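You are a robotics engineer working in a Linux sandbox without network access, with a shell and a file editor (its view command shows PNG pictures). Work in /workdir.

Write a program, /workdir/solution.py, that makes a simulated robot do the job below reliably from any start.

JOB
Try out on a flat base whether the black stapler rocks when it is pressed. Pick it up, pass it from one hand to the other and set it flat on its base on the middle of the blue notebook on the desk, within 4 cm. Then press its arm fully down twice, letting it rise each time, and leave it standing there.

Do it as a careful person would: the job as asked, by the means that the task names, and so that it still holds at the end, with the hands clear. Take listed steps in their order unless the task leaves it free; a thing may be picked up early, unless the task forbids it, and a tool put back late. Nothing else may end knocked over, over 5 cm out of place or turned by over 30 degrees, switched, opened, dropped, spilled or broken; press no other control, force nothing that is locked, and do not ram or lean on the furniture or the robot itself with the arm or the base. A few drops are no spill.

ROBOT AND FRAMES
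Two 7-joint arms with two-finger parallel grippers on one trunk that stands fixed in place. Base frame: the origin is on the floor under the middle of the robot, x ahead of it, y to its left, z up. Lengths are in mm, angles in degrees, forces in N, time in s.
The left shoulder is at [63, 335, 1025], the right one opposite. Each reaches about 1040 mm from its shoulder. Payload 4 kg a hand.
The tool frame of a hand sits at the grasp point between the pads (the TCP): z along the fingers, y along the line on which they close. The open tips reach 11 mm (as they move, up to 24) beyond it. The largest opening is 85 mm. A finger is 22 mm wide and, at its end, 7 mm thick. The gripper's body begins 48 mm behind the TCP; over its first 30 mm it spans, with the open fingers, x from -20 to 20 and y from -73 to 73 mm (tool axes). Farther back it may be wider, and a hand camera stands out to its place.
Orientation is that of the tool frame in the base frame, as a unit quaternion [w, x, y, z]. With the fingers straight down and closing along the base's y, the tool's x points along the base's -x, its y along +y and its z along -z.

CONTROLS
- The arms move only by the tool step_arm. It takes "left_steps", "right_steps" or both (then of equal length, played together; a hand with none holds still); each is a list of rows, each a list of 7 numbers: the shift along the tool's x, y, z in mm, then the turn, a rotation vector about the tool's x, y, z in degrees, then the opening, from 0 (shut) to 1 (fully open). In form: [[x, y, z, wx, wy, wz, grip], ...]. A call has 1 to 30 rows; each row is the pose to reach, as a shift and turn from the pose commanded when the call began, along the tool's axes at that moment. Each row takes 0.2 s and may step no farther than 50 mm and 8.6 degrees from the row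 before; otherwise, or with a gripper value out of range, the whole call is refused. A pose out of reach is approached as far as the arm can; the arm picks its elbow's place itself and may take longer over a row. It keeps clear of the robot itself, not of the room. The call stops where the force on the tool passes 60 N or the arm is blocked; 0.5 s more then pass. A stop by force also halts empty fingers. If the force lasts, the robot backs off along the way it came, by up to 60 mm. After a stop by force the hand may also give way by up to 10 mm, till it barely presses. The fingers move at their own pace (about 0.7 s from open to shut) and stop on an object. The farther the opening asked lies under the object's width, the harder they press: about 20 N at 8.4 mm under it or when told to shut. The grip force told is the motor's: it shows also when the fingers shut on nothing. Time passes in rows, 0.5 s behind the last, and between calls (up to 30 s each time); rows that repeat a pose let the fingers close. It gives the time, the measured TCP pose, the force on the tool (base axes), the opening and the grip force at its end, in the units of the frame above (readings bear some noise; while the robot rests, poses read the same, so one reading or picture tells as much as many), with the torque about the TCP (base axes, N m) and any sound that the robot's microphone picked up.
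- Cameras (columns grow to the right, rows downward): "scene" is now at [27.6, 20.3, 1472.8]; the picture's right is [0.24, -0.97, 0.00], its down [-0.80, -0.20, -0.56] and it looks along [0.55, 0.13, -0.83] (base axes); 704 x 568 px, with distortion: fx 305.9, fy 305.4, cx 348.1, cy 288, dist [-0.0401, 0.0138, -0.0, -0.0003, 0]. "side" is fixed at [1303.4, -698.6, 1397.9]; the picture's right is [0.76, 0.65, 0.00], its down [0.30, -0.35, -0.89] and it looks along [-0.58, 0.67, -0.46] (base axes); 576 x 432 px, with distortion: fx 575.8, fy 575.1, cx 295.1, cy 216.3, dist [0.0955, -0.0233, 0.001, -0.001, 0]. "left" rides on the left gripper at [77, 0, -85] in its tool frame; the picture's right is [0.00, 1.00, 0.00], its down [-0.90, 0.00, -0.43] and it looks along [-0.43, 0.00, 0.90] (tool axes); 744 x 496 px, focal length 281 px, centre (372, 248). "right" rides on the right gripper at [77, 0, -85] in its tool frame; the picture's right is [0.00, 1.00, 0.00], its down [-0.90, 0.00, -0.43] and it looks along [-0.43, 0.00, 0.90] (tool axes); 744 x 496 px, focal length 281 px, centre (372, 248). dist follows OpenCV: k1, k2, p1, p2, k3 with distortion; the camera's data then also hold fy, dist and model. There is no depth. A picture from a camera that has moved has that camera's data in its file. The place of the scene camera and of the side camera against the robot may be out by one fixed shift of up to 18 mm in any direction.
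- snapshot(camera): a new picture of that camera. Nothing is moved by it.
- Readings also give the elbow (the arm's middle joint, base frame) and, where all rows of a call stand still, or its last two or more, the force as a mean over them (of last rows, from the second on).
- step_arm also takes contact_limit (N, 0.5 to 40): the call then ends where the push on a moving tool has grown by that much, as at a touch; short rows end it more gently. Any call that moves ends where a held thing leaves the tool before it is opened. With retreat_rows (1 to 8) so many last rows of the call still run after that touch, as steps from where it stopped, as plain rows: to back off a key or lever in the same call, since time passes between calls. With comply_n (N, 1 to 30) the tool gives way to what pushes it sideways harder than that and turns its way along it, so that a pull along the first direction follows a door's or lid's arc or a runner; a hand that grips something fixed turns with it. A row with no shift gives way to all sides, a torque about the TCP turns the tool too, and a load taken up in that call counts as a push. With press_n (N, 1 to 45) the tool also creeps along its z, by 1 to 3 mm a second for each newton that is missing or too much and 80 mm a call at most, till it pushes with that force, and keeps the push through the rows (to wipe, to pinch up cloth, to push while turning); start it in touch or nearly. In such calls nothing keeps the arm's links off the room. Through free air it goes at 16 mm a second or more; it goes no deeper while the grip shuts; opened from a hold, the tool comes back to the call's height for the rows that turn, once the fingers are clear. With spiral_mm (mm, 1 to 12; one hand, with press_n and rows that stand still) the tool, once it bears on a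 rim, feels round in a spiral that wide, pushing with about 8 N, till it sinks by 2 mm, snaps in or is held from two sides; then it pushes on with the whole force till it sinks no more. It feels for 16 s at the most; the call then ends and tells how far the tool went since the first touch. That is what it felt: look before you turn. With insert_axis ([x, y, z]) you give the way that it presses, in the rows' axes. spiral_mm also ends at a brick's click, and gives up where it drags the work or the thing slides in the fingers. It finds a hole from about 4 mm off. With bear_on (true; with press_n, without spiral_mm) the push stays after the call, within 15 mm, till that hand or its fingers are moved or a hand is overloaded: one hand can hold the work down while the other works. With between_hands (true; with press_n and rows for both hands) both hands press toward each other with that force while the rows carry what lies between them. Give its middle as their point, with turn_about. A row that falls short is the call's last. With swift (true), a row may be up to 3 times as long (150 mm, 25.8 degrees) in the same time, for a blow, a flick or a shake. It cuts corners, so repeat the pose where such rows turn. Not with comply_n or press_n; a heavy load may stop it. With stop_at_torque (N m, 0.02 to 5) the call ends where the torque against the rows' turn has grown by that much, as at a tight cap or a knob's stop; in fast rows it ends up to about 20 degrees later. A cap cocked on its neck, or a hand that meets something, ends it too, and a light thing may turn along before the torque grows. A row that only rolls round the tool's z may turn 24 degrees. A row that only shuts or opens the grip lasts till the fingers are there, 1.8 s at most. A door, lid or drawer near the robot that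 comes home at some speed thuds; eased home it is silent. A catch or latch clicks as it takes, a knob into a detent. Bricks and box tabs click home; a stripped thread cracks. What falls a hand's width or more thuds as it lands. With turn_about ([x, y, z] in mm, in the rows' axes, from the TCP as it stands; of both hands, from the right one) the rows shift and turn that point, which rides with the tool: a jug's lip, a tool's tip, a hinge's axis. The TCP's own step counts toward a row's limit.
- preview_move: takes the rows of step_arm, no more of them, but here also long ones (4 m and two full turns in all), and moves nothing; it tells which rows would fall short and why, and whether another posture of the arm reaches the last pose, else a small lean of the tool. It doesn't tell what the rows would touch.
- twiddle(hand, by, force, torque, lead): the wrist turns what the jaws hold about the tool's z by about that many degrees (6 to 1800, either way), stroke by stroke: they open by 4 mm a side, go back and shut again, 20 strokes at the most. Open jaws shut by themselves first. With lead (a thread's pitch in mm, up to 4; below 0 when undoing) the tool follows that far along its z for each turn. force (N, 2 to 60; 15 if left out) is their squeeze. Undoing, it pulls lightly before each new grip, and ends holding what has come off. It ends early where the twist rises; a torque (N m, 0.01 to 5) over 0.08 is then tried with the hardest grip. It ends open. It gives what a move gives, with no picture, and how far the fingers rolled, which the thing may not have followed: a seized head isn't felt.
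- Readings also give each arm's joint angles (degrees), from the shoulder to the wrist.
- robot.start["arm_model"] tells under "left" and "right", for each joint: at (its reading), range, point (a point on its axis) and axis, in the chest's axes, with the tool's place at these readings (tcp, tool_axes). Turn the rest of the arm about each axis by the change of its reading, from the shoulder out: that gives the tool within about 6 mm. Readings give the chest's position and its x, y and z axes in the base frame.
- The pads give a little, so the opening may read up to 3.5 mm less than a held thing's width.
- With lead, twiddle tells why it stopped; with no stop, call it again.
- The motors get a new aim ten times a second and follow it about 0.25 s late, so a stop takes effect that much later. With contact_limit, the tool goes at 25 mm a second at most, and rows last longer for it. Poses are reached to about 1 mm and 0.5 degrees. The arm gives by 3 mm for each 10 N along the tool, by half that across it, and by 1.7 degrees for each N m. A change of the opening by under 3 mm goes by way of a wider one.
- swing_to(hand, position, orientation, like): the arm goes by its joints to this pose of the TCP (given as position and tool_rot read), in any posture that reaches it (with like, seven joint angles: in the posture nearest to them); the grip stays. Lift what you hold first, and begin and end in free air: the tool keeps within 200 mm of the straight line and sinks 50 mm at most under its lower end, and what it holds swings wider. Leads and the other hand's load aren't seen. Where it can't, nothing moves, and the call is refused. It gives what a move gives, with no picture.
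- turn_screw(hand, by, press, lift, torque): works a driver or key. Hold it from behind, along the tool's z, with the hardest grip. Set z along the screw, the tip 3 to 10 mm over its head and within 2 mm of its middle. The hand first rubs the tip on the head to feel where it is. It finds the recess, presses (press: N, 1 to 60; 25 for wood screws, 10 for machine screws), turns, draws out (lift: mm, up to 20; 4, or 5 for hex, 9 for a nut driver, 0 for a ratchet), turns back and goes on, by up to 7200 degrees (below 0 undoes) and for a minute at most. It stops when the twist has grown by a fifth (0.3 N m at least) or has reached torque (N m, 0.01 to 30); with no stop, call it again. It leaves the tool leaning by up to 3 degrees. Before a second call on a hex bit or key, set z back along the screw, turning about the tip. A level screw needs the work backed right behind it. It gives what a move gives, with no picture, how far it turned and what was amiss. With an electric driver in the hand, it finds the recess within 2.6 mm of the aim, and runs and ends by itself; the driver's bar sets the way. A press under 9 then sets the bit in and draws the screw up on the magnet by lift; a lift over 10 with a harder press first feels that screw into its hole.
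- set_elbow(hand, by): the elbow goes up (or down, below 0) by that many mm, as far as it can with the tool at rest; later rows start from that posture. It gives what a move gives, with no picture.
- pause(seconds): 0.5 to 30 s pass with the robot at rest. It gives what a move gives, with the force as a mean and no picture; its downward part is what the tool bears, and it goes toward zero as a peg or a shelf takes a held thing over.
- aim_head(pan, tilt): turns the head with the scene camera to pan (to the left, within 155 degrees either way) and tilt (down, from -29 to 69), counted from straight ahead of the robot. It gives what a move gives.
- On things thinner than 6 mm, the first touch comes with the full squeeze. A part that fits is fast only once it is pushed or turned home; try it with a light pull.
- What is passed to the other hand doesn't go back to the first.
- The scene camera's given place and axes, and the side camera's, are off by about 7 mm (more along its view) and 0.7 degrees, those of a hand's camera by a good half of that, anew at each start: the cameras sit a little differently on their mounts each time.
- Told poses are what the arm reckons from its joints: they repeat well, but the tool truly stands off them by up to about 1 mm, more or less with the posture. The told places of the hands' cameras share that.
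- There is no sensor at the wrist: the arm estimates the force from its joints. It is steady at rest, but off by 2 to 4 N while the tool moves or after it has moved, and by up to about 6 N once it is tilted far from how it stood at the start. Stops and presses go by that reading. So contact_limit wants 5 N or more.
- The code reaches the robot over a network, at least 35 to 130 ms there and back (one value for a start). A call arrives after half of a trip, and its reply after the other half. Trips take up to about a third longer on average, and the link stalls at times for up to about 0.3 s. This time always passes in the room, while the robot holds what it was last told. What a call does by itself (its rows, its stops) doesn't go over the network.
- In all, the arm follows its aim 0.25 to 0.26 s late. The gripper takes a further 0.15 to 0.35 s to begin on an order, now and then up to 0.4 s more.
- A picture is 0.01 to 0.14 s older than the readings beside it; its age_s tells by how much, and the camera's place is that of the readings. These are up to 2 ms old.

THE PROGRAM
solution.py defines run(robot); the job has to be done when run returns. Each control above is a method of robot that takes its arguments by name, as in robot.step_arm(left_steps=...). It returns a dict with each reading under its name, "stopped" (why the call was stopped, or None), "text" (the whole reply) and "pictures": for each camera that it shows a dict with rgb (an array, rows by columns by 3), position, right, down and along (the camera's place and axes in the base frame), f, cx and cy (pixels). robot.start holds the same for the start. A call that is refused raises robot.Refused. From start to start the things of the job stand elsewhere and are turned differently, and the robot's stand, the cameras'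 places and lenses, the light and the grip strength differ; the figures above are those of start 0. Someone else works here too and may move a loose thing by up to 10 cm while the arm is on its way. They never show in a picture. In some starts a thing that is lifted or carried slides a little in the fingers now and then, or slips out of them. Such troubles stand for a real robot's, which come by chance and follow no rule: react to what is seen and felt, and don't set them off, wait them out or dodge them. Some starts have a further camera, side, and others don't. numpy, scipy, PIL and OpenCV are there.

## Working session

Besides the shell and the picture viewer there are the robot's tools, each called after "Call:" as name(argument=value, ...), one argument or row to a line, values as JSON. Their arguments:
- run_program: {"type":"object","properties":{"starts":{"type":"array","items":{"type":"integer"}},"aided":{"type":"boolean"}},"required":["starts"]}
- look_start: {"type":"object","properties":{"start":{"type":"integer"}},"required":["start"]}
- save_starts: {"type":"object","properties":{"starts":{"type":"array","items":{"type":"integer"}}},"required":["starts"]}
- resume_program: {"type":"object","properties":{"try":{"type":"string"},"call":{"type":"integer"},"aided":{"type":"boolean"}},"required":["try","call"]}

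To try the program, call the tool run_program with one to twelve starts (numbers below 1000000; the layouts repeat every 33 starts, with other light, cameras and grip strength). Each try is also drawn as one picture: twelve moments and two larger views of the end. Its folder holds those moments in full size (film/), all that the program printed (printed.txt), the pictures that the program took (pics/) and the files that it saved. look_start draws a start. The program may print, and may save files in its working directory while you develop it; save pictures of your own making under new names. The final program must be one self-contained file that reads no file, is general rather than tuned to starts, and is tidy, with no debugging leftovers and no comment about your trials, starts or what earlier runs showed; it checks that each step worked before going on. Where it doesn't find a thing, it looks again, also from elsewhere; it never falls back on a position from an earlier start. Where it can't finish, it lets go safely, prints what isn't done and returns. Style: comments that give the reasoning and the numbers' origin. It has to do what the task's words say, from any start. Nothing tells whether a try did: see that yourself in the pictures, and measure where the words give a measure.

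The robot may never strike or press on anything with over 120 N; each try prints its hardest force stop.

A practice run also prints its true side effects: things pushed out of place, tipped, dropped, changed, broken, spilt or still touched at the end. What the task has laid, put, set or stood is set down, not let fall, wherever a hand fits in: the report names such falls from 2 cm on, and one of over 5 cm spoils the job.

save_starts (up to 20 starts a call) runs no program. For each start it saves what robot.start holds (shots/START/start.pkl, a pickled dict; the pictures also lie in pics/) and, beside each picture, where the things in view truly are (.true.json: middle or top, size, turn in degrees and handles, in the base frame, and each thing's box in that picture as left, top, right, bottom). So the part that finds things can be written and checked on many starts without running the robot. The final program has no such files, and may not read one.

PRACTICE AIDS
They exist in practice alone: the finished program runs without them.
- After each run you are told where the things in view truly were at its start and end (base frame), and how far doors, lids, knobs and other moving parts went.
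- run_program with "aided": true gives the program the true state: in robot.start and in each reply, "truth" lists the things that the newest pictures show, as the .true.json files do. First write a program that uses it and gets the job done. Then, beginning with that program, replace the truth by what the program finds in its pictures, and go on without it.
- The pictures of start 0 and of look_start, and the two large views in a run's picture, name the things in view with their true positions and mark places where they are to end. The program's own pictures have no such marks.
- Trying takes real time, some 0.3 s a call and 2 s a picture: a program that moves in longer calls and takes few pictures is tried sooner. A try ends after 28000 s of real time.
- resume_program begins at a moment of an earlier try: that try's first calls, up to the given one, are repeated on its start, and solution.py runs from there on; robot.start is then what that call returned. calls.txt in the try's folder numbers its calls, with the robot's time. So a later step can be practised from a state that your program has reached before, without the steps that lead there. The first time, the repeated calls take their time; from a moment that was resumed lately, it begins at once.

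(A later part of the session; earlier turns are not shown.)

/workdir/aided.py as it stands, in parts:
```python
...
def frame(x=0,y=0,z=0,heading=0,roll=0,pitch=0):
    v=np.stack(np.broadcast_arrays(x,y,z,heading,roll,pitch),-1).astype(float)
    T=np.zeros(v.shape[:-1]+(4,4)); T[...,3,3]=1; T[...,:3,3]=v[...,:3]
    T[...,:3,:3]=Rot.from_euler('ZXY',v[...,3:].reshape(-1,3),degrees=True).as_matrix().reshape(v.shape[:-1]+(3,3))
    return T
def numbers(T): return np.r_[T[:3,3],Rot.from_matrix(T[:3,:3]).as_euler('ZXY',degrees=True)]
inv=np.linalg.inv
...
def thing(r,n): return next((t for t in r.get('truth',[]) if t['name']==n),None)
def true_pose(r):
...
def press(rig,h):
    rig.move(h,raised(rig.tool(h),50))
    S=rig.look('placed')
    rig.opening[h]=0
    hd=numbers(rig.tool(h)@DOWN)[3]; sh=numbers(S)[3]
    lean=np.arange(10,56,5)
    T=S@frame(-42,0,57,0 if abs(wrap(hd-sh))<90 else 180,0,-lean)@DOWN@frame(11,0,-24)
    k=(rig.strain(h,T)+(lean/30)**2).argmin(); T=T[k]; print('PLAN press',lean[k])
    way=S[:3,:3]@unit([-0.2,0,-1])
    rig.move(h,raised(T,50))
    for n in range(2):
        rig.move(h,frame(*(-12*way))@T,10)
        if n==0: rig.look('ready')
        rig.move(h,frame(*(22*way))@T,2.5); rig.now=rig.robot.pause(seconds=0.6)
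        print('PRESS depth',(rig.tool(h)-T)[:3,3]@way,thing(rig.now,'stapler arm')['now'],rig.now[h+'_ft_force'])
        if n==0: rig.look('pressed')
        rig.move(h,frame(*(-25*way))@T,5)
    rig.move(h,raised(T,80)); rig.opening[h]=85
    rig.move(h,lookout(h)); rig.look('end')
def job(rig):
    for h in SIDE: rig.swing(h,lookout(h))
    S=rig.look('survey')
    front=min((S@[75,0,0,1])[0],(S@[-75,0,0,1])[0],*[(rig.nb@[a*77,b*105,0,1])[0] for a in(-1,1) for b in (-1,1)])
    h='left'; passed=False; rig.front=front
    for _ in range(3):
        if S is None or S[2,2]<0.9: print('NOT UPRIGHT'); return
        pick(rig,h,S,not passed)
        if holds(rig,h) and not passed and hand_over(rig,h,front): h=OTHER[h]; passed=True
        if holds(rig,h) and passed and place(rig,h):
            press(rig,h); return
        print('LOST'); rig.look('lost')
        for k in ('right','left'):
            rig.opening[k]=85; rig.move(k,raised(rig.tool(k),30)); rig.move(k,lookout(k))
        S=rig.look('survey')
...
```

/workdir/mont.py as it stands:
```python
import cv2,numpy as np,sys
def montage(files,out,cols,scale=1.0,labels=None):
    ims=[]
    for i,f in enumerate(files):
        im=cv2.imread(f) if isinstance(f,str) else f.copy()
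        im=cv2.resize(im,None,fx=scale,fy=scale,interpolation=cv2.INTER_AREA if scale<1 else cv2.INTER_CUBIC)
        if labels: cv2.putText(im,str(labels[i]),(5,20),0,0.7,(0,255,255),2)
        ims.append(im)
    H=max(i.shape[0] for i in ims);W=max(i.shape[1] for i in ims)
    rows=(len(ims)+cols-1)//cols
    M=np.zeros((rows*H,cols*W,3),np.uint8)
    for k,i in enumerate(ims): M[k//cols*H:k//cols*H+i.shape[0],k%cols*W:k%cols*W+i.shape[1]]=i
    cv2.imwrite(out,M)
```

Call:
run_program(
  starts=[1,2,3,4,5,6,7,8,9,10,11,12],
  aided=true,
)

```text
start 1: the program ran to its end; ended at 85 s after 62 calls; force stops 0; side effects: none; picture: runs/007_start1/film.png
truly, at the start (base frame, mm): stapler middle [638.0, 358.0, 776.0], turned -41.0 degrees; notebook middle [694.0, -18.0, 766.0], turned 158.0 degrees; stapler arm middle [639.0, 357.0, 801.0], turned to -0.0 degrees (shut 0.0, open 9.0)
truly, at the end (base frame, mm): stapler middle [694.0, -18.0, 789.0], turned 60.0 degrees; notebook middle [694.0, -18.0, 766.0], turned 158.0 degrees; stapler arm middle [695.0, -17.0, 814.0], turned to -0.0 degrees (shut 0.0, open 9.0)
truly, parts that move: stapler arm turns from 0 (shut) to 9 (open) degrees: -0 at the start, -0 to 9 on the way, -0 at the end; rear wheel turns from 0 (shut) to 360 (open) degrees: 0 at the start, 0 to 0 on the way, 0 at the end; front wheel turns from 0 (shut) to 360 (open) degrees: 0 at the start, 0 to 0 on the way, 0 at the end

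start 2: the program ran to its end; ended at 99 s after 71 calls; force stops 0; side effects: none; picture: runs/007_start2/film.png
truly, at the start (base frame, mm): stapler middle [801.0, 286.0, 776.0], turned -109.0 degrees; notebook middle [797.0, -351.0, 766.0], turned 53.0 degrees; stapler arm middle [801.0, 285.0, 801.0], turned to -0.0 degrees (shut 0.0, open 9.0)
truly, at the end (base frame, mm): stapler middle [798.0, -351.0, 789.0], turned 30.0 degrees; notebook middle [797.0, -351.0, 766.0], turned 53.0 degrees; stapler arm middle [799.0, -350.0, 814.0], turned to -0.0 degrees (shut 0.0, open 9.0)
truly, parts that move: stapler arm turns from 0 (shut) to 9 (open) degrees: -0 at the start, -0 to 9 on the way, -0 at the end; rear wheel turns from 0 (shut) to 360 (open) degrees: 0 at the start, 0 to 0 on the way, 0 at the end; front wheel turns from 0 (shut) to 360 (open) degrees: 0 at the start, 0 to 0 on the way, 0 at the end

start 3: the program ran to its end; ended at 82 s after 61 calls; force stops 0; side effects: none; picture: runs/007_start3/film.png
truly, at the start (base frame, mm): stapler middle [727.0, 124.0, 776.0], turned -60.0 degrees; notebook middle [714.0, -235.0, 766.0], turned -51.0 degrees; stapler arm middle [728.0, 123.0, 801.0], turned to -0.0 degrees (shut 0.0, open 9.0)
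truly, at the end (base frame, mm): stapler middle [714.0, -235.0, 789.0], turned -135.0 degrees; notebook middle [714.0, -235.0, 766.0], turned -51.0 degrees; stapler arm middle [713.0, -236.0, 814.0], turned to -0.0 degrees (shut 0.0, open 9.0)
truly, parts that move: stapler arm turns from 0 (shut) to 9 (open) degrees: -0 at the start, -0 to 9 on the way, -0 at the end; front wheel turns from 0 (shut) to 360 (open) degrees: 0 at the start, 0 to 0 on the way, 0 at the end; rear wheel turns from 0 (shut) to 360 (open) degrees: 0 at the start, 0 to 0 on the way, 0 at the end

start 4: the program ran to its end; ended at 109 s after 82 calls; force stops 0; side effects: none; picture: runs/007_start4/film.png
truly, at the start (base frame, mm): stapler middle [811.0, 39.0, 776.0], turned 19.0 degrees; notebook middle [776.0, -207.0, 766.0], turned 103.0 degrees; stapler arm middle [812.0, 39.0, 801.0], turned to -0.0 degrees (shut 0.0, open 9.0)
truly, at the end (base frame, mm): stapler middle [777.0, -207.0, 789.0], turned -130.0 degrees; notebook middle [776.0, -207.0, 766.0], turned 103.0 degrees; stapler arm middle [776.0, -208.0, 814.0], turned to -0.0 degrees (shut 0.0, open 9.0)
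truly, parts that move: stapler arm turns from 0 (shut) to 9 (open) degrees: -0 at the start, -0 to 9 on the way, -0 at the end; front wheel turns from 0 (shut) to 360 (open) degrees: 0 at the start, 0 to 0 on the way, 0 at the end; rear wheel turns from 0 (shut) to 360 (open) degrees: 0 at the start, 0 to 0 on the way, 0 at the end

start 5: the program ran to its end; ended at 88 s after 62 calls; force stops 0; side effects: none; picture: runs/007_start5/film.png
truly, at the start (base frame, mm): stapler middle [668.0, 156.0, 776.0], turned -159.0 degrees; notebook middle [834.0, -126.0, 766.0], turned 178.0 degrees; stapler arm middle [667.0, 155.0, 801.0], turned to -0.0 degrees (shut 0.0, open 9.0); rear wheel middle [843.0, 360.0, 766.0], turned to 0.0 degrees (shut 0.0, open 360.0); toy car middle [850.0, 340.0, 773.0], turned -70.0 degrees; front wheel middle [857.0, 320.0, 766.0], turned to 0.0 degrees (shut 0.0, open 360.0); coin middle [850.0, 200.0, 761.0], turned -90.0 degrees
truly, at the end (base frame, mm): stapler middle [835.0, -126.0, 789.0], turned 55.0 degrees; notebook middle [834.0, -126.0, 766.0], turned 178.0 degrees; stapler arm middle [836.0, -125.0, 814.0], turned to -0.0 degrees (shut 0.0, open 9.0)
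truly, parts that move: stapler arm turns from 0 (shut) to 9 (open) degrees: -0 at the start, -0 to 9 on the way, -0 at the end; rear wheel turns from 0 (shut) to 360 (open) degrees: 0 at the start, 0 to 0 on the way, 0 at the end; front wheel turns from 0 (shut) to 360 (open) degrees: 0 at the start, 0 to 0 on the way, 0 at the end; right hutch drawer slides from 0 (shut) to 150 (open) mm: 0 at the start, 0 to 0 on the way, 0 at the end; radio volume knob turns from 0 (shut) to 270 (open) degrees: 0 at the start, 0 to 0 on the way, 0 at the end

start 6: the program ran to its end; ended at 77 s after 58 calls; force stops 0; side effects: none; picture: runs/007_start6/film.png
truly, at the start (base frame, mm): stapler middle [811.0, 201.0, 776.0], turned 92.0 degrees; notebook middle [765.0, -177.0, 766.0], turned -3.0 degrees; stapler arm middle [811.0, 202.0, 801.0], turned to -0.0 degrees (shut 0.0, open 9.0)
truly, at the end (base frame, mm): stapler middle [777.0, 34.0, 776.0], turned 89.0 degrees; notebook middle [765.0, -177.0, 766.0], turned -3.0 degrees; stapler arm middle [777.0, 36.0, 801.0], turned to -0.0 degrees (shut 0.0, open 9.0)
truly, parts that move: stapler arm turns from 0 (shut) to 9 (open) degrees: -0 at the start, -0 to 0.5 on the way, -0 at the end; front wheel turns from 0 (shut) to 360 (open) degrees: 0 at the start, 0 to 0 on the way, 0 at the end; rear wheel turns from 0 (shut) to 360 (open) degrees: 0 at the start, 0 to 0 on the way, 0 at the end

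start 7: the program ran to its end; ended at 81 s after 61 calls; force stops 0; side effects: none; picture: runs/007_start7/film.png
truly, at the start (base frame, mm): stapler middle [772.0, 114.0, 776.0], turned 144.0 degrees; notebook middle [674.0, -184.0, 766.0], turned 20.0 degrees; stapler arm middle [771.0, 115.0, 801.0], turned to -0.0 degrees (shut 0.0, open 9.0)
truly, at the end (base frame, mm): stapler middle [674.0, -183.0, 789.0], turned 50.0 degrees; notebook middle [674.0, -184.0, 766.0], turned 20.0 degrees; stapler arm middle [675.0, -182.0, 814.0], turned to -0.0 degrees (shut 0.0, open 9.0)
truly, parts that move: stapler arm turns from 0 (shut) to 9 (open) degrees: -0 at the start, -0 to 9 on the way, -0 at the end; front wheel turns from 0 (shut) to 360 (open) degrees: 0 at the start, 0 to 0 on the way, 0 at the end; rear wheel turns from 0 (shut) to 360 (open) degrees: 0 at the start, 0 to 0 on the way, 0 at the end

start 8: the program ran to its end; ended at 87 s after 61 calls; force stops 0; side effects: none; picture: runs/007_start8/film.png
truly, at the start (base frame, mm): stapler middle [545.0, 176.0, 776.0], turned 7.0 degrees; notebook middle [828.0, -157.0, 766.0], turned -93.0 degrees; stapler arm middle [546.0, 176.0, 801.0], turned to -0.0 degrees (shut 0.0, open 9.0); toy car middle [700.0, 290.0, 773.0], turned -70.0 degrees; rear wheel middle [693.0, 310.0, 766.0], turned to 0.0 degrees (shut 0.0, open 360.0); front wheel middle [707.0, 270.0, 766.0], turned to 0.0 degrees (shut 0.0, open 360.0); coin middle [700.0, 150.0, 761.0], turned -90.0 degrees; tumbler middle [730.0, -370.0, 806.0], turned -90.0 degrees; eraser middle [685.0, 60.0, 766.0], turned -60.0 degrees; pencil middle [760.0, -10.0, 764.0], turned -8.0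 degrees; letter block middle [810.0, 250.0, 777.0], turned -102.0 degrees; coin middle [780.0, 150.0, 761.0], turned -90.0 degrees; lid middle [830.0, -470.0, 970.0], turned -90.0 degrees; baseball cap middle [791.0, 436.0, 811.0], turned -65.0 degrees; coin middle [790.0, 95.0, 761.0], turned -90.0 degrees
truly, at the end (base frame, mm): stapler middle [829.0, -156.0, 789.0], turned 35.0 degrees; notebook middle [828.0, -157.0, 766.0], turned -93.0 degrees; stapler arm middle [831.0, -155.0, 814.0], turned to -0.0 degrees (shut 0.0, open 9.0); toy car middle [700.0, 290.0, 773.0], turned -70.0 degrees; rear wheel middle [693.0, 310.0, 766.0], turned to 0.0 degrees (shut 0.0, open 360.0); front wheel middle [707.0, 270.0, 766.0], turned to 0.0 degrees (shut 0.0, open 360.0); tumbler middle [730.0, -370.0, 806.0], turned -90.0 degrees; coin middle [700.0, 150.0, 761.0], turned -90.0 degrees; lid middle [830.0, -470.0, 970.0], turned -90.0 degrees; eraser middle [685.0, 60.0, 766.0], turned -60.0 degrees
truly, parts that move: stapler arm turns from 0 (shut) to 9 (open) degrees: -0 at the start, -0 to 9 on the way, -0 at the end; rear wheel turns from 0 (shut) to 360 (open) degrees: 0 at the start, 0 to 0 on the way, 0 at the end; front wheel turns from 0 (shut) to 360 (open) degrees: 0 at the start, 0 to 0 on the way, 0 at the end; right hutch drawer slides from 0 (shut) to 150 (open) mm: 0 at the start, 0 to 0 on the way, 0 at the end; radio volume knob turns from 0 (shut) to 270 (open) degrees: 0 at the start, 0 to 0 on the way, 0 at the end; radio tuning knob turns from 0 (shut) to 270 (open) degrees: 0 at the start, 0 to 0 on the way, 0 at the end

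start 9: the program ran to its end; ended at 90 s after 70 calls; force stops 0; side effects: none; picture: runs/007_start9/film.png
truly, at the start (base frame, mm): stapler middle [597.0, -72.0, 776.0], turned 72.0 degrees; notebook middle [827.0, -154.0, 766.0], turned 94.0 degrees; stapler arm middle [597.0, -71.0, 801.0], turned to -0.0 degrees (shut 0.0, open 9.0)
truly, at the end (base frame, mm): stapler middle [828.0, -153.0, 789.0], turned 50.0 degrees; notebook middle [827.0, -154.0, 766.0], turned 94.0 degrees; stapler arm middle [828.0, -152.0, 814.0], turned to -0.0 degrees (shut 0.0, open 9.0)
truly, parts that move: stapler arm turns from 0 (shut) to 9 (open) degrees: -0 at the start, -0 to 9 on the way, -0 at the end; front wheel turns from 0 (shut) to 360 (open) degrees: 0 at the start, 0 to 0 on the way, 0 at the end; rear wheel turns from 0 (shut) to 360 (open) degrees: 0 at the start, 0 to 0 on the way, 0 at the end; right hutch drawer slides from 0 (shut) to 150 (open) mm: 0 at the start, 0 to 0 on the way, 0 at the end; radio volume knob turns from 0 (shut) to 270 (open) degrees: 0 at the start, 0 to 0 on the way, 0 at the end

start 10: the program ran to its end; ended at 92 s after 70 calls; force stops 0; side effects: none; picture: runs/007_start10/film.png
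truly, at the start (base frame, mm): stapler middle [734.0, 149.0, 776.0], turned -18.0 degrees; notebook middle [823.0, -121.0, 766.0], turned 88.0 degrees; stapler arm middle [735.0, 148.0, 801.0], turned to -0.0 degrees (shut 0.0, open 9.0)
truly, at the end (base frame, mm): stapler middle [823.0, -121.0, 789.0], turned -120.0 degrees; notebook middle [823.0, -121.0, 766.0], turned 88.0 degrees; stapler arm middle [823.0, -123.0, 814.0], turned to -0.0 degrees (shut 0.0, open 9.0)
truly, parts that move: stapler arm turns from 0 (shut) to 9 (open) degrees: -0 at the start, -0 to 9 on the way, -0 at the end; front wheel turns from 0 (shut) to 360 (open) degrees: 0 at the start, 0 to 0 on the way, 0 at the end; rear wheel turns from 0 (shut) to 360 (open) degrees: 0 at the start, 0 to 0 on the way, 0 at the end; right hutch drawer slides from 0 (shut) to 150 (open) mm: 0 at the start, 0 to 0 on the way, 0 at the end

start 11: the program ran to its end; ended at 86 s after 62 calls; force stops 0; side effects: none; picture: runs/007_start11/film.png
truly, at the start (base frame, mm): stapler middle [797.0, 146.0, 776.0], turned 2.0 degrees; notebook middle [688.0, -111.0, 766.0], turned -162.0 degrees; stapler arm middle [798.0, 146.0, 801.0], turned to -0.0 degrees (shut 0.0, open 9.0); rear wheel middle [893.0, 310.0, 766.0], turned to 0.0 degrees (shut 0.0, open 360.0); toy car middle [900.0, 290.0, 773.0], turned -70.0 degrees
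truly, at the end (base frame, mm): stapler middle [688.0, -110.0, 789.0], turned -120.0 degrees; notebook middle [688.0, -111.0, 766.0], turned -162.0 degrees; stapler arm middle [688.0, -112.0, 814.0], turned to -0.0 degrees (shut 0.0, open 9.0)
truly, parts that move: stapler arm turns from 0 (shut) to 9 (open) degrees: -0 at the start, -0 to 9 on the way, -0 at the end; rear wheel turns from 0 (shut) to 360 (open) degrees: 0 at the start, 0 to 0 on the way, 0 at the end; front wheel turns from 0 (shut) to 360 (open) degrees: 0 at the start, 0 to 0 on the way, 0 at the end

start 12: the program ran to its end; ended at 116 s after 88 calls; force stops 0; side effects: none; picture: runs/007_start12/film.png
truly, at the start (base frame, mm): stapler middle [684.0, 328.0, 776.0], turned 82.0 degrees; notebook middle [726.0, -25.0, 766.0], turned 22.0 degrees; stapler arm middle [684.0, 329.0, 801.0], turned to -0.0 degrees (shut 0.0, open 9.0)
truly, at the end (base frame, mm): stapler middle [727.0, -25.0, 789.0], turned -120.0 degrees; notebook middle [726.0, -25.0, 766.0], turned 22.0 degrees; stapler arm middle [726.0, -26.0, 814.0], turned to -0.0 degrees (shut 0.0, open 9.0)
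truly, parts that move: stapler arm turns from 0 (shut) to 9 (open) degrees: -0 at the start, -0 to 9 on the way, -0 at the end; front wheel turns from 0 (shut) to 360 (open) degrees: 0 at the start, 0 to 0 on the way, 0 at the end; rear wheel turns from 0 (shut) to 360 (open) degrees: 0 at the start, 0 to 0 on the way, 0 at the end
```

```bash
cd /workdir; cat > sq.sh <<'E'
sed 's/  */ /g; s/\. / /g; s/\[ /[/g; s/the commanded pose now lies on the row.s line, as far along as the tool got//g; s/the force on the tool changed by as much as was asked/CONTACT/g'
E
for s in 1 2 3 4 5 6 7 8 9 10 11 12; do echo "$s: $(grep -E 'PLAN|LOST|NOT|PRESS' runs/007_start$s/printed.txt | sed -E 's/PLAN //; s/\.([0-9])[0-9]+/.\1/g; s/PRESS depth/P/' | tr '\n' ';')"; done; for s in 4 6 12; do echo == $s;  grep -B5 -A1 LOST runs/007_start$s/printed.txt | sh sq.sh | cut -c1-330; done; grep -h LOOK runs/007_start6/printed.txt | tail -2
```

```text
1: grasp 36 -12 0 4.3;handover 681.3 0 0 0 0.0;place 60.1 0.0;press 10;P 15.1 9.0 [-1.3, 0.5, 7.8];P 15.1 9.0 [-1.0, 1.0, 9.2];
2: grasp 36 40 -5 4.5;grasp 36 40 -10 6.3;handover 736.8 0 0 -10 1.6;place 30.4 12.1;press 10;P 15.1 9.0 [0.0, 0.7, 10.0];P 15.2 9.0 [-2.3, 1.4, 9.0];
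3: grasp -36 40 0 0.3;handover 683.9 0 0 0 0.0;place 44.9 3.1;press 10;P 16.1 9.0 [-0.4, -2.1, 8.8];P 16.3 9.0 [-1.5, -2.1, 10.9];
4: grasp -36 40 0 2.7;handover 756.3 0 0 5 0.2;place 45.2 1.4;LOST;grasp 36 40 0 0.0;place 49.9 0.4;press 20;P 15.4 9.0 [-2.7, 0.1, 8.8];P 15.3 9.0 [-2.0, -0.4, 10.4];
5: grasp 36 40 0 2.7;handover 697.9 0 0 0 0.0;place 54.8 0.0;press 25;P 14.8 9.0 [-0.5, 0.7, 6.6];P 14.8 9.0 [-0.4, 0.1, 6.4];
6: grasp 36 -12 -10 3.6;LOST;grasp 36 -12 -10 3.8;LOST;grasp 36 -12 -10 5.1;handover 752.6 0 0 -5 0.8;LOST;
7: grasp 36 35 0 0.9;handover 665.7 0 0 0 0.0;place 49.9 0.9;press 10;P 14.7 9.0 [-1.8, -0.4, 10.8];P 14.9 9.0 [-1.6, 1.7, 12.3];
8: grasp 36 -12 0 2.8;handover 570.5 25 0 0 0.1;place 35.0 10.6;press 15;P 14.7 9.0 [2.4, 0.0, 10.0];P 14.4 9.0 [2.3, -2.6, 10.8];
9: grasp 36 40 0 0.1;grasp 36 30 5 1.5;handover 673.8 0 0 0 0.0;place 50.0 0.2;press 20;P 14.6 9.0 [-0.1, -0.1, 8.0];P 14.6 9.0 [-0.5, -1.7, 7.1];
10: grasp -36 30 -5 2.1;grasp -36 30 -10 4.9;handover 732.6 0 0 10 1.6;place 60.0 7.4e-06;press 40;P 15.7 9.0 [-2.7, -1.1, 8.0];P 15.6 9.0 [-3.1, -1.9, 7.2];
11: grasp -36 35 0 2.1;handover 682.3 0 0 0 0.0;place 59.8 2.9e-05;press 10;P 15.4 9.0 [-1.4, -0.5, 9.0];P 15.6 9.0 [-1.2, -0.8, 8.7];
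12: grasp -36 40 0 4.0;grasp -36 40 0 3.9;LOST;grasp -36 40 0 3.9;handover 715.2 0 0 0 0.0;place 59.4 0.0;press 20;P 15.3 9.0 [-2.3, -1.0, 11.3];P 15.0 9.0 [-1.8, -2.2, 8.9];
== 4
 S [759 0 825 -91 5 1.] G [-261 -266 296 79 -2 -33.] nb [776.0, -207.0] []
LOOK carry [759 0 825 -91 5 0.] [776.0, -207.0, 766.0]
PLAN place 45.289114486317295 1.4662518408459067
play right 53.2 [752 -150 861 65 -2 -52.] err 84.6 19.6 stopped in row 7 (right hand): the held thing left the tool; the commanded pose is now the measured one F [1.0, -0.6, 0.0] w 0.0 [-11 57 -14 76 -59 42 115.] elb [404 -404 1255.] 
 S [757 -22 760 -99 0 0.] G [128 15 101 164 -2 -52.] nb [776.0, -207.0] ['stopped in row 7 (right hand): the held thing left the tool; the commanded pose is now the measured one']
LOST
LOOK lost [757 -22 760 -99 0 0.] [776.0, -207.0, 766.0]
== 6
LOOK at [811 201 760 92 0 0.] [765.0, -177.0, 766.0]
play left 25.2 [810 237 799 92 -10 11.] err 1.0 0.3 None F [2.6, -1.0, 1.1] w 35.7 [2 69 -3 36 -8 64 -90.] elb [452 323 1177.] 
 S [812 201 761 91 -3 -0.] G [36 -1 37 1 -7 12.] nb [765.0, -177.0] []
play left 27.2 [810 237 863 92 -10 12.] err 0.8 0.4 None F [0.9, -1.4, -0.9] w 0.0 [2 66 -3 32 -9 72 -92.] elb [443 323 1199.] 
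 S [813 213 760 92 0 0.] G [24 2 103 -0 -10 12.] nb [765.0, -177.0] []
LOST
LOOK lost [813 213 760 92 0 0.] [765.0, -177.0, 766.0]
--
LOOK at [813 213 760 92 0 0.] [765.0, -177.0, 766.0]
play left 44.6 [812 248 798 92 -10 12.] err 1.6 0.3 None F [1.4, -2.0, 2.6] w 35.7 [2 69 1 35 -14 66 -88.] elb [454 324 1173.] 
 S [814 213 761 91 -3 -0.] G [35 -1 37 1 -7 12.] nb [765.0, -177.0] []
play left 46.7 [812 249 858 92 -10 12.] err 5.5 0.4 stopped in row 7 (left hand): the held thing left the tool; the commanded pose is now the measured one F [2.5, -2.0, -1.2] w 0.0 [2 66 2 30 -13 73 -90.] elb [446 323 1192.] 
 S [816 217 760 91 0 0.] G [32 3 98 1 -10 12.] nb [765.0, -177.0] ['stopped in row 7 (left hand): the held thing left the tool; the commanded pose is now the measured one']
LOST
LOOK lost [816 217 760 91 0 0.] [765.0, -177.0, 766.0]
--
 S [817 218 824 90 -3 -1.] G [36 -0 38 1 -7 12.] nb [765.0, -177.0] []
LOOK lifted [817 218 824 90 -3 -1.] [765.0, -177.0, 766.0]
PLAN handover 752.6102504183887 0 0 -5 0.8
play left 69.3 [754 37 863 91 -12 12.] err 1.0 0.3 None F [2.6, 0.7, 0.4] w 0.0 [22 60 8 45 -16 61 -103.] elb [398 196 1237.] 
 S [777 34 760 89 0 0.] G [3 24 103 2 -12 12.] nb [765.0, -177.0] []
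LOST
LOOK lost [777 34 760 89 0 0.] [765.0, -177.0, 766.0]
== 12
LOOK at [745 362 760 69 0 0.] [726.0, -25.0, 766.0]
play left 34.4 [732 329 807 69 0 -40.] err 0.4 0.1 None F [-0.2, 2.5, 2.9] w 35.3 [16 62 -3 63 50 63 -113.] elb [419 235 1222.] 
 S [745 362 760 69 0 0.] G [-35 0 47 -0 0 -40.] nb [726.0, -25.0] []
play left 36.3 [732 329 872 69 0 -40.] err 0.5 0.2 None F [-0.4, 1.5, 1.9] w 0.0 [16 57 -4 61 48 68 -108.] elb [400 241 1256.] 
 S [739 342 760 71 0 0.] G [-15 2 112 -2 0 -40.] nb [726.0, -25.0] []
LOST
LOOK lost [739 342 760 71 0 0.] [726.0, -25.0, 766.0]
LOOK lost [777.  34. 760.  89.   0.   0.] [765.0, -177.0, 766.0]
LOOK survey [777.  34. 760.  89.   0.   0.] [765.0, -177.0, 766.0]
```

```bash
cd /workdir; sed -i 's/    for _ in range(3):/    for _ in range(7):/; s/22\*way/25*way/' aided.py; cp aided.py solution.py
```

```text
(no output)
```

Call:
run_program(
  starts=[13,14,15,16,17,18,19,20,21,22,23,24],
  aided=true,
)

```text
start 13: the program ran to its end; ended at 102 s after 70 calls; force stops 0; side effects: none; picture: runs/008_start13/film.png
truly, at the start (base frame, mm): stapler middle [769.0, 45.0, 776.0], turned -140.0 degrees; notebook middle [735.0, -204.0, 766.0], turned -123.0 degrees; stapler arm middle [768.0, 44.0, 801.0], turned to -0.0 degrees (shut 0.0, open 9.0)
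truly, at the end (base frame, mm): stapler middle [735.0, -204.0, 789.0], turned -135.0 degrees; notebook middle [735.0, -204.0, 766.0], turned -123.0 degrees; stapler arm middle [734.0, -205.0, 814.0], turned to -0.0 degrees (shut 0.0, open 9.0)
truly, parts that move: stapler arm turns from 0 (shut) to 9 (open) degrees: -0 at the start, -0 to 9 on the way, -0 at the end; front wheel turns from 0 (shut) to 360 (open) degrees: 0 at the start, 0 to 0 on the way, 0 at the end; rear wheel turns from 0 (shut) to 360 (open) degrees: 0 at the start, 0 to 0 on the way, 0 at the end

start 14: the program ran to its end; ended at 82 s after 62 calls; force stops 0; side effects: none; picture: runs/008_start14/film.png
truly, at the start (base frame, mm): stapler middle [727.0, 78.0, 776.0], turned 10.0 degrees; notebook middle [724.0, -105.0, 766.0], turned 87.0 degrees; stapler arm middle [728.0, 78.0, 801.0], turned to -0.0 degrees (shut 0.0, open 9.0); rear wheel middle [893.0, 260.0, 766.0], turned to 0.0 degrees (shut 0.0, open 360.0); toy car middle [900.0, 240.0, 773.0], turned -70.0 degrees
truly, at the end (base frame, mm): stapler middle [724.0, -105.0, 789.0], turned -120.0 degrees; notebook middle [724.0, -105.0, 766.0], turned 87.0 degrees; stapler arm middle [723.0, -106.0, 814.0], turned to -0.0 degrees (shut 0.0, open 9.0); coin middle [900.0, 100.0, 761.0], turned -90.0 degrees; eraser middle [885.0, 10.0, 766.0], turned -60.0 degrees; front wheel middle [907.0, 220.0, 766.0], turned to 0.0 degrees (shut 0.0, open 360.0); toy car middle [900.0, 240.0, 773.0], turned -70.0 degrees; rear wheel middle [893.0, 260.0, 766.0], turned to 0.0 degrees (shut 0.0, open 360.0); coin middle [980.0, 100.0, 761.0], turned -90.0 degrees; coin middle [990.0, 45.0, 761.0], turned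 -90.0 degrees; pencil middle [960.0, -60.0, 764.0], turned -8.0 degrees; letter block middle [1010.0, 200.0, 777.0], turned -102.0 degrees
truly, parts that move: stapler arm turns from 0 (shut) to 9 (open) degrees: -0 at the start, -0 to 9 on the way, -0 at the end; rear wheel turns from 0 (shut) to 360 (open) degrees: 0 at the start, 0 to 0 on the way, 0 at the end; front wheel turns from 0 (shut) to 360 (open) degrees: 0 at the start, 0 to 0 on the way, 0 at the end

start 15: the program ran to its end; ended at 97 s after 71 calls; force stops 0; side effects: none; picture: runs/008_start15/film.png
truly, at the start (base frame, mm): stapler middle [804.0, 247.0, 776.0], turned -120.0 degrees; notebook middle [918.0, -125.0, 766.0], turned 52.0 degrees; stapler arm middle [803.0, 246.0, 801.0], turned to -0.0 degrees (shut 0.0, open 9.0)
truly, at the end (base frame, mm): stapler middle [919.0, -126.0, 789.0], turned 55.0 degrees; notebook middle [918.0, -125.0, 766.0], turned 52.0 degrees; stapler arm middle [919.0, -124.0, 814.0], turned to -0.0 degrees (shut 0.0, open 9.0)
truly, parts that move: stapler arm turns from 0 (shut) to 9 (open) degrees: -0 at the start, -0 to 9 on the way, -0 at the end; front wheel turns from 0 (shut) to 360 (open) degrees: 0 at the start, 0 to 0 on the way, 0 at the end; rear wheel turns from 0 (shut) to 360 (open) degrees: 0 at the start, 0 to 0 on the way, 0 at the end; right hutch drawer slides from 0 (shut) to 150 (open) mm: 0 at the start, 0 to 0 on the way, 0 at the end

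start 16: the program ran to its end; ended at 104 s after 78 calls; force stops 0; side effects: none; picture: runs/008_start16/film.png
truly, at the start (base frame, mm): stapler middle [786.0, 222.0, 776.0], turned -109.0 degrees; notebook middle [850.0, -174.0, 766.0], turned 19.0 degrees; stapler arm middle [786.0, 221.0, 801.0], turned to -0.0 degrees (shut 0.0, open 9.0)
truly, at the end (base frame, mm): stapler middle [850.0, -174.0, 789.0], turned -135.0 degrees; notebook middle [850.0, -174.0, 766.0], turned 19.0 degrees; stapler arm middle [849.0, -175.0, 814.0], turned to -0.0 degrees (shut 0.0, open 9.0)
truly, parts that move: stapler arm turns from 0 (shut) to 9 (open) degrees: -0 at the start, -0 to 9 on the way, -0 at the end; front wheel turns from 0 (shut) to 360 (open) degrees: 0 at the start, 0 to 0 on the way, 0 at the end; rear wheel turns from 0 (shut) to 360 (open) degrees: 0 at the start, 0 to 0 on the way, 0 at the end

start 17: the program ran to its end; ended at 97 s after 71 calls; force stops 0; side effects: none; picture: runs/008_start17/film.png
truly, at the start (base frame, mm): stapler middle [633.0, 160.0, 776.0], turned 48.0 degrees; notebook middle [702.0, -52.0, 766.0], turned 1.0 degrees; stapler arm middle [634.0, 161.0, 801.0], turned to -0.0 degrees (shut 0.0, open 9.0); tumbler middle [880.0, -270.0, 806.0], turned -90.0 degrees
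truly, at the end (base frame, mm): stapler middle [703.0, -52.0, 789.0], turned -120.0 degrees; notebook middle [702.0, -52.0, 766.0], turned 1.0 degrees; stapler arm middle [702.0, -53.0, 814.0], turned to -0.0 degrees (shut 0.0, open 9.0)
truly, parts that move: stapler arm turns from 0 (shut) to 9 (open) degrees: -0 at the start, -0 to 9 on the way, -0 at the end; front wheel turns from 0 (shut) to 360 (open) degrees: 0 at the start, 0 to 0 on the way, 0 at the end; rear wheel turns from 0 (shut) to 360 (open) degrees: 0 at the start, 0 to 0 on the way, 0 at the end

start 18: the program ran to its end; ended at 86 s after 62 calls; force stops 0; side effects: none; picture: runs/008_start18/film.png
truly, at the start (base frame, mm): stapler middle [827.0, 314.0, 776.0], turned -178.0 degrees; notebook middle [928.0, -83.0, 766.0], turned 99.0 degrees; stapler arm middle [826.0, 314.0, 801.0], turned to -0.0 degrees (shut 0.0, open 9.0)
truly, at the end (base frame, mm): stapler middle [930.0, -82.0, 789.0], turned 50.0 degrees; notebook middle [928.0, -83.0, 766.0], turned 99.0 degrees; stapler arm middle [930.0, -81.0, 814.0], turned to -0.0 degrees (shut 0.0, open 9.0)
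truly, parts that move: stapler arm turns from 0 (shut) to 9 (open) degrees: -0 at the start, -0 to 9 on the way, -0 at the end; front wheel turns from 0 (shut) to 360 (open) degrees: 0 at the start, 0 to 0 on the way, 0 at the end; rear wheel turns from 0 (shut) to 360 (open) degrees: 0 at the start, 0 to 0 on the way, 0 at the end; right hutch drawer slides from 0 (shut) to 150 (open) mm: 0 at the start, 0 to 0 on the way, 0 at the end; desk fan speed dial turns from 0 (shut) to 120 (open) degrees: 0 at the start, 0 to 0 on the way, 0 at the end

start 19: the program ran to its end; ended at 88 s after 61 calls; force stops 0; side effects: none; picture: runs/008_start19/film.png
truly, at the start (base frame, mm): stapler middle [819.0, 188.0, 776.0], turned 173.0 degrees; notebook middle [742.0, -124.0, 766.0], turned 173.0 degrees; stapler arm middle [818.0, 188.0, 801.0], turned to -0.0 degrees (shut 0.0, open 9.0)
truly, at the end (base frame, mm): stapler middle [744.0, -124.0, 789.0], turned 60.0 degrees; notebook middle [742.0, -124.0, 766.0], turned 173.0 degrees; stapler arm middle [745.0, -123.0, 814.0], turned to -0.0 degrees (shut 0.0, open 9.0)
truly, parts that move: stapler arm turns from 0 (shut) to 9 (open) degrees: -0 at the start, -0 to 9 on the way, -0 at the end; front wheel turns from 0 (shut) to 360 (open) degrees: 0 at the start, 0 to 0 on the way, 0 at the end; rear wheel turns from 0 (shut) to 360 (open) degrees: 0 at the start, 0 to 0 on the way, 0 at the end

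start 20: the program ran to its end; ended at 85 s after 63 calls; force stops 0; side effects: none; picture: runs/008_start20/film.png
truly, at the start (base frame, mm): stapler middle [847.0, 294.0, 776.0], turned -176.0 degrees; notebook middle [719.0, -217.0, 766.0], turned -163.0 degrees; stapler arm middle [846.0, 294.0, 801.0], turned to -0.0 degrees (shut 0.0, open 9.0)
truly, at the end (base frame, mm): stapler middle [720.0, -217.0, 789.0], turned 45.0 degrees; notebook middle [719.0, -217.0, 766.0], turned -163.0 degrees; stapler arm middle [721.0, -216.0, 814.0], turned to -0.0 degrees (shut 0.0, open 9.0)
truly, parts that move: stapler arm turns from 0 (shut) to 9 (open) degrees: -0 at the start, -0 to 9 on the way, -0 at the end; rear wheel turns from 0 (shut) to 360 (open) degrees: 0 at the start, 0 to 0 on the way, 0 at the end; front wheel turns from 0 (shut) to 360 (open) degrees: 0 at the start, 0 to 0 on the way, 0 at the end

start 21: the program ran to its end; ended at 88 s after 61 calls; force stops 0; side effects: none; picture: runs/008_start21/film.png
truly, at the start (base frame, mm): stapler middle [830.0, 74.0, 776.0], turned 93.0 degrees; notebook middle [788.0, -323.0, 766.0], turned -152.0 degrees; stapler arm middle [830.0, 75.0, 801.0], turned to -0.0 degrees (shut 0.0, open 9.0)
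truly, at the end (base frame, mm): stapler middle [789.0, -323.0, 789.0], turned 30.0 degrees; notebook middle [788.0, -323.0, 766.0], turned -152.0 degrees; stapler arm middle [790.0, -323.0, 814.0], turned to -0.0 degrees (shut 0.0, open 9.0)
truly, parts that move: stapler arm turns from 0 (shut) to 9 (open) degrees: -0 at the start, -0 to 9 on the way, -0 at the end; front wheel turns from 0 (shut) to 360 (open) degrees: 0 at the start, 0 to 0 on the way, 0 at the end; rear wheel turns from 0 (shut) to 360 (open) degrees: 0 at the start, 0 to 0 on the way, 0 at the end

start 22: the program ran to its end; ended at 91 s after 70 calls; force stops 0; side effects: none; picture: runs/008_start22/film.png
truly, at the start (base frame, mm): stapler middle [763.0, 368.0, 776.0], turned 165.0 degrees; notebook middle [739.0, 60.0, 766.0], turned 23.0 degrees; stapler arm middle [762.0, 368.0, 801.0], turned to -0.0 degrees (shut 0.0, open 9.0)
truly, at the end (base frame, mm): stapler middle [741.0, 61.0, 789.0], turned 60.0 degrees; notebook middle [739.0, 60.0, 766.0], turned 23.0 degrees; stapler arm middle [742.0, 62.0, 814.0], turned to -0.0 degrees (shut 0.0, open 9.0)
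truly, parts that move: stapler arm turns from 0 (shut) to 9 (open) degrees: -0 at the start, -0 to 9 on the way, -0 at the end; rear wheel turns from 0 (shut) to 360 (open) degrees: 0 at the start, 0 to 0 on the way, 0 at the end; front wheel turns from 0 (shut) to 360 (open) degrees: 0 at the start, 0 to 0 on the way, 0 at the end

start 23: the program ran to its end; ended at 87 s after 61 calls; force stops 0; side effects: none; picture: runs/008_start23/film.png
truly, at the start (base frame, mm): stapler middle [790.0, 68.0, 776.0], turned -78.0 degrees; notebook middle [902.0, -189.0, 766.0], turned 171.0 degrees; stapler arm middle [790.0, 66.0, 801.0], turned to -0.0 degrees (shut 0.0, open 9.0)
truly, at the end (base frame, mm): stapler middle [902.0, -190.0, 789.0], turned -135.0 degrees; notebook middle [902.0, -189.0, 766.0], turned 171.0 degrees; stapler arm middle [901.0, -191.0, 814.0], turned to -0.0 degrees (shut 0.0, open 9.0)
truly, parts that move: stapler arm turns from 0 (shut) to 9 (open) degrees: -0 at the start, -0 to 9 on the way, -0 at the end; front wheel turns from 0 (shut) to 360 (open) degrees: 0 at the start, 0 to 0 on the way, 0 at the end; rear wheel turns from 0 (shut) to 360 (open) degrees: 0 at the start, 0 to 0 on the way, 0 at the end; right hutch drawer slides from 0 (shut) to 150 (open) mm: 0 at the start, 0 to 0 on the way, 0 at the end; radio volume knob turns from 0 (shut) to 270 (open) degrees: 0 at the start, 0 to 0 on the way, 0 at the end; radio tuning knob turns from 0 (shut) to 270 (open) degrees: 0 at the start, 0 to 0 on the way, 0 at the end

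start 24: the program ran to its end; ended at 89 s after 61 calls; force stops 0; side effects: none; picture: runs/008_start24/film.png
truly, at the start (base frame, mm): stapler middle [787.0, 408.0, 776.0], turned -12.0 degrees; notebook middle [844.0, 50.0, 766.0], turned 88.0 degrees; stapler arm middle [788.0, 408.0, 801.0], turned to -0.0 degrees (shut 0.0, open 9.0)
truly, at the end (base frame, mm): stapler middle [844.0, 51.0, 789.0], turned -120.0 degrees; notebook middle [844.0, 50.0, 766.0], turned 88.0 degrees; stapler arm middle [843.0, 50.0, 814.0], turned to -0.0 degrees (shut 0.0, open 9.0)
truly, parts that move: stapler arm turns from 0 (shut) to 9 (open) degrees: -0 at the start, -0 to 9 on the way, -0 at the end; rear wheel turns from 0 (shut) to 360 (open) degrees: 0 at the start, 0 to 0 on the way, 0 at the end; front wheel turns from 0 (shut) to 360 (open) degrees: 0 at the start, 0 to 0 on the way, 0 at the end
```

```bash
cd /workdir; cat > data.py <<'E'
import pickle,glob,numpy as np
import aided as A
def runs(pat='runs/00[678]_*'):
    for d in sorted(glob.glob(pat),key=lambda d:(d[5:8],int(d.split('start')[1]))):
        try: yield d[5:],pickle.load(open(d+'/shots.pkl','rb'))
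        except FileNotFoundError: pass
def tool(now,h):
    w,x,y,z=now[h+'_tool_rot']; T=A.frame(*now[h+'_position']); T[:3,:3]=A.Rot.from_quat([x,y,z,w]).as_matrix(); return T
def nbpose(s):
    nb=A.thing(s,'notebook'); return None if nb is None else A.frame(*nb['centre'][:2],760,nb['yaw'])
E
python3 - <<'E'
from data import *
np.set_printoptions(suppress=True)
for n,sh in runs():
    out=[]
    for s in sh:
        S=A.true_pose(s)
        h={'lifted':'left','offer':'left','passed':'right','over':'right'}.get(s['tag'])
        if h and S is not None: out.append(s['tag'][0]+','.join(str(int(v)) for v in A.numbers(A.inv(S)@tool(s['now'],h)@A.DOWN).round()[[0,2,4,5]]))
        if s['tag']=='lost': out.append('LOST')
    print(n[9:],' '.join(out))
E
grep -h 'stopped in' runs/00[78]*/printed.txt | grep '^play' | grep -v 'changed by as much' | sh sq.sh | cut -c1-200; grep -H '^play' runs/00[78]*/printed.txt | grep ' None F' | sh sq.sh | awk '{for(i=1;i<=NF;i++) if($i=="err" && ($(i+1)>12 || $(i+2)>2.5)) print}' | cut -c1-200 | head
```

```text
0 l-36,46,0,-40 o-38,46,0,-41 p38,37,0,-52 o39,37,0,-52 o39,37,0,-52
30 l36,38,0,-40 o36,38,0,-40 p-40,46,0,-52 o-41,46,0,-52 o-40,46,0,-52
32 l36,38,0,-50 o37,38,0,-51 p-41,47,0,-52 o-41,46,1,-52 o-41,46,0,-52
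1 l36,38,0,12 o36,40,0,19 p-39,46,0,-52 o-40,46,0,-52 o-39,46,0,-52
2 l36,39,-10,-40 o37,39,-10,-40 p-39,45,0,-52 o-40,45,0,-52 o-39,44,0,-52
3 l-36,47,0,-40 o-36,46,0,-40 p41,36,0,-52 o41,37,0,-52 o42,36,0,-52
4 l-36,47,0,-40 o-37,47,0,-40 p39,36,0,-52 LOST o36,38,0,-40 o37,38,0,-40
5 l37,38,0,-40 o35,38,0,-40 p-40,47,0,-52 o-40,47,0,-52 o-40,47,0,-52
6 LOST LOST l36,38,-7,12 LOST
7 l36,39,0,-35 o35,39,0,-35 p-40,46,0,-52 o-40,47,0,-52 o-40,47,0,-52
8 l36,38,0,12 o37,37,0,12 p-37,47,0,-52 o-38,47,0,-52 o-37,47,0,-52
9 l37,38,5,-30 o37,38,5,-30 p-39,47,0,-52 o-38,46,0,-52 o-39,46,0,-52
10 l-36,46,-10,-30 o-37,46,-10,-31 p40,37,0,-52 o40,38,1,-52 o40,38,0,-52
11 l-36,46,0,-35 o-38,46,0,-35 p39,38,0,-52 o40,38,0,-52 o39,38,0,-52
12 LOST l-37,46,0,-40 o-37,46,0,-45 p39,37,0,-52 o41,36,0,-52 o41,36,0,-52
13 l-37,48,-25,11 o-36,48,-25,11 p40,38,0,-52 o41,37,0,-52 o41,37,0,-52
14 l-37,46,0,-40 o-37,47,0,-40 p38,38,0,-52 o38,38,0,-52 o38,38,0,-52
15 l37,37,0,-40 o37,38,1,-40 p-38,45,0,-53 o-37,46,0,-52 o-39,46,0,-52
16 LOST l-36,46,-9,12 o-36,45,-10,12 p39,37,0,-52 o41,37,0,-56 o40,38,0,-57
17 l-36,46,0,-40 o-36,45,0,-40 p40,37,0,-52 o41,37,0,-52 o40,38,0,-52
18 l36,39,0,-30 o37,38,0,-30 p-39,47,0,-52 o-39,46,0,-52 o-39,47,0,-52
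19 l36,38,0,-30 o36,38,0,-30 p-39,46,0,-52 o-40,46,0,-52 o-40,45,1,-52
20 l37,39,0,-35 o36,39,0,-35 p-40,47,0,-52 o-40,46,0,-52 o-40,47,0,-53
21 l37,39,11,-40 o37,38,11,-41 p-39,46,0,-53 o-38,46,0,-52 o-39,46,0,-52
22 l36,38,-5,-30 o36,38,-5,-30 p-40,45,0,-52 o-41,44,0,-56 o-41,43,0,-60
23 l-37,46,0,-40 o-37,47,0,-40 p41,38,0,-52 o41,38,0,-52 o42,38,0,-52
24 l-37,45,10,-30 o-36,46,10,-30 p40,36,0,-51 o39,38,0,-51 o40,38,0,-51
play right 37.3 [470 -260 1100 12 -0 -38.] err 29.7 0.2 stopped in row 1 (left hand): the held thing left the tool; the commanded pose is now the measured one F [0.5, 0.6, 3.2] w 85.2 [5 -10 -2 118 -6
play right 53.2 [752 -150 861 65 -2 -52.] err 84.6 19.6 stopped in row 7 (right hand): the held thing left the tool; the commanded pose is now the measured one F [1.0, -0.6, 0.0] w 0.0 [-11 57 -14 76 
play right 28.0 [470 -260 1101 12 -0 -38.] err 29.0 0.2 stopped in row 1 (left hand): the held thing left the tool; the commanded pose is now the measured one F [-0.8, 2.1, -0.4] w 85.0 [0 -10 -6 118 
play left 46.7 [812 249 858 92 -10 12.] err 5.5 0.4 stopped in row 7 (left hand): the held thing left the tool; the commanded pose is now the measured one F [2.5, -2.0, -1.2] w 0.0 [2 66 2 30 -13 73 -
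play right 70.2 [470 -260 1101 12 -0 -38.] err 29.8 0.2 stopped in row 1 (left hand): the held thing left the tool; the commanded pose is now the measured one F [0.8, 1.2, -1.5] w 85.0 [1 -10 -5 117 -
play left 46.4 [670 111 956 -75 0 -40.] err 288.3 63.2 stopped in row 4 (left hand): the arm was blocked (upper arm on something outside); the commanded pose is now the measured one F [-0.2, -1.0, -1.
play left 27.8 [798 256 873 71 -15 12.] err 1.5 0.4 stopped in row 7 (left hand): the held thing left the tool; the commanded pose is now the measured one F [-0.9, 0.5, -1.4] w 0.0 [-2 63 -5 36 -13 71
```

```bash
cd /workdir; f=$(grep -l 'was blocked' runs/00[78]*/printed.txt); echo $f; grep -E '^(play|swing) left' $f | sh sq.sh | sed 's/F \[[^]]*\]//' | cut -c1-230; python3 - <<'E'
import re,glob,pickle
for f in sorted(glob.glob('runs/00[678]*/printed.txt')):
    s=int(f.split('start')[1].split('/')[0])
    t=open(f).read(); o=[]
    for h in('left','right'):
        e=[[float(x) for x in m.split()] for m in re.findall(r'^play %s.*elb \[([^\]]*)\]'%h,t,re.M)]
        o.append([int(v) for v in max(e,key=lambda v:abs(v[1]))])
    d=pickle.load(open(f'shots/{s}/start.pkl','rb'))
    if o[0][1]>450 or o[1][1]<-600: print(s,o,d['pictures']['side']['position'])
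E
```

```text
runs/008_start14/printed.txt runs/008_start20/printed.txt
runs/008_start14/printed.txt:swing left 8.1 [470 260 1100 -12 -0 -38.] err 0.4 0.1 None  w 85.1 [2 -10 -4 118 -7 35 10.] elb [-13 338 1439.] 
runs/008_start14/printed.txt:play left 18.8 [653 66 891 10 0 -40.] err 1.5 0.3 None  w 75.2 [42 40 9 94 54 28 -92.] elb [265 150 1345.] 
runs/008_start14/printed.txt:play left 20.1 [657 66 849 10 -0 -40.] err 0.9 0.5 None  w 75.2 [45 45 14 95 58 22 -99.] elb [274 123 1322.] 
runs/008_start14/printed.txt:play left 23.1 [691 73 806 10 0 -40.] err 1.0 0.3 None  w 75.2 [43 52 15 90 58 19 -99.] elb [307 108 1284.] 
runs/008_start14/printed.txt:play left 24.7 [691 72 806 10 0 -40.] err 0.6 0.0 None  w 35.2 [43 52 15 90 58 19 -99.] elb [307 109 1284.] 
runs/008_start14/printed.txt:play left 26.7 [691 72 871 10 0 -40.] err 0.8 0.2 None  w 35.2 [39 45 8 89 53 27 -89.] elb [294 147 1323.] 
runs/008_start14/printed.txt:play left 29.5 [704 54 871 -42 0 -40.] err 1.1 0.1 None  w 35.2 [-10 54 -46 89 63 18 -24.] elb [391 394 1277.] 
runs/008_start14/printed.txt:play left 32.1 [715 37 870 -90 0 -40.] err 1.4 0.4 None  w 35.2 [-12 82 -85 49 47 68 59.] elb [464 425 1092.] 
runs/008_start14/printed.txt:play left 43.5 [715 37 870 -90 -0 -40.] err 0.7 0.3 None  w 75.2 [-12 82 -84 49 46 68 59.] elb [464 426 1093.] 
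runs/008_start14/printed.txt:play left 45.0 [715 82 924 -90 -0 -40.] err 0.7 0.2 None  w 75.2 [-16 78 -87 48 45 75 60.] elb [452 451 1120.] 
runs/008_start14/printed.txt:play left 46.4 [670 111 956 -75 0 -40.] err 288.3 63.2 stopped in row 4 (left hand): the arm was blocked (upper arm on something outside); the commanded pose is now the measured one  w 75.2 [-28 69 -85
runs/008_start20/printed.txt:swing left 2.8 [349 682 1050 148 -7 -3.] err 442.2 158.6 stopped (left hand): the arm was blocked (hand on something outside); the commanded pose is now the measured one  w 85.1 [-32 16 22 88 -3 70 -94
runs/008_start20/printed.txt:play left 13.3 [572 476 962 72 -3 -20.] err 2.8 0.6 None  w 75.2 [-4 27 3 91 20 53 -77.] elb [251 350 1399.] 
runs/008_start20/printed.txt:play left 16.1 [777 288 890 4 -0 -35.] err 3.1 0.2 None  w 75.2 [-2 45 -14 83 40 23 -41.] elb [354 347 1325.] 
runs/008_start20/printed.txt:play left 17.7 [779 289 842 4 -0 -35.] err 0.9 0.2 None  w 75.2 [1 48 -8 84 41 16 -45.] elb [374 332 1305.] 
runs/008_start20/printed.txt:play left 20.5 [811 292 798 4 -0 -35.] err 0.4 0.2 None  w 75.2 [1 56 -8 78 41 16 -44.] elb [407 330 1263.] 
runs/008_start20/printed.txt:play left 22.4 [811 292 798 4 -0 -35.] err 0.7 0.2 None  w 35.0 [1 56 -8 78 41 16 -44.] elb [406 331 1264.] 
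runs/008_start20/printed.txt:play left 24.4 [812 292 863 4 0 -35.] err 1.1 0.3 None  w 35.0 [-3 51 -15 75 40 25 -40.] elb [384 352 1292.] 
runs/008_start20/printed.txt:play left 27.2 [760 158 864 -45 0 -35.] err 0.8 0.4 None  w 35.0 [-20 62 -54 75 43 34 13.] elb [402 465 1229.] 
runs/008_start20/printed.txt:play left 29.7 [714 36 864 -90 -0 -35.] err 0.7 0.5 None  w 35.0 [-9 76 -72 48 37 67 61.] elb [461 401 1130.] 
runs/008_start20/printed.txt:play left 41.9 [714 36 864 -90 -0 -35.] err 0.4 0.5 None  w 75.2 [-9 76 -72 47 37 67 61.] elb [461 401 1130.] 
runs/008_start20/printed.txt:play left 43.5 [713 76 922 -90 -0 -35.] err 0.6 0.0 None  w 75.2 [-12 72 -75 46 36 74 62.] elb [448 422 1158.] 
runs/008_start20/printed.txt:play left 47.1 [470 260 1100 -12 -0 -38.] err 0.5 0.4 None  w 75.2 [-101 18 -124 116 32 39 -26.] elb [21 449 1427.] 
0 [[31, 468, 1422], [267, -606, 1266]] [1303.4 -698.6 1397.9]
32 [[457, 460, 1077], [330, -611, 1184]] [1253.  -784.  1240.9]
12 [[33, 468, 1422], [-2, -395, 1436]] [ -26.1  678.3 1091.8]
2 [[27, 463, 1423], [356, -530, 1247]] [1291.6 -684.  1296.2]
4 [[23, 470, 1420], [395, -434, 1257]] [1312.2  240.6 1261. ]
14 [[397, 526, 1183], [404, -418, 1250]] [ 814.1 -701.7 1075.2]
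15 [[26, 464, 1423], [441, -391, 1193]] [ 852.3 -779.5 1227.5]
20 [[402, 465, 1229], [368, -467, 1276]] [1061.1 -711.5 1224.1]
```

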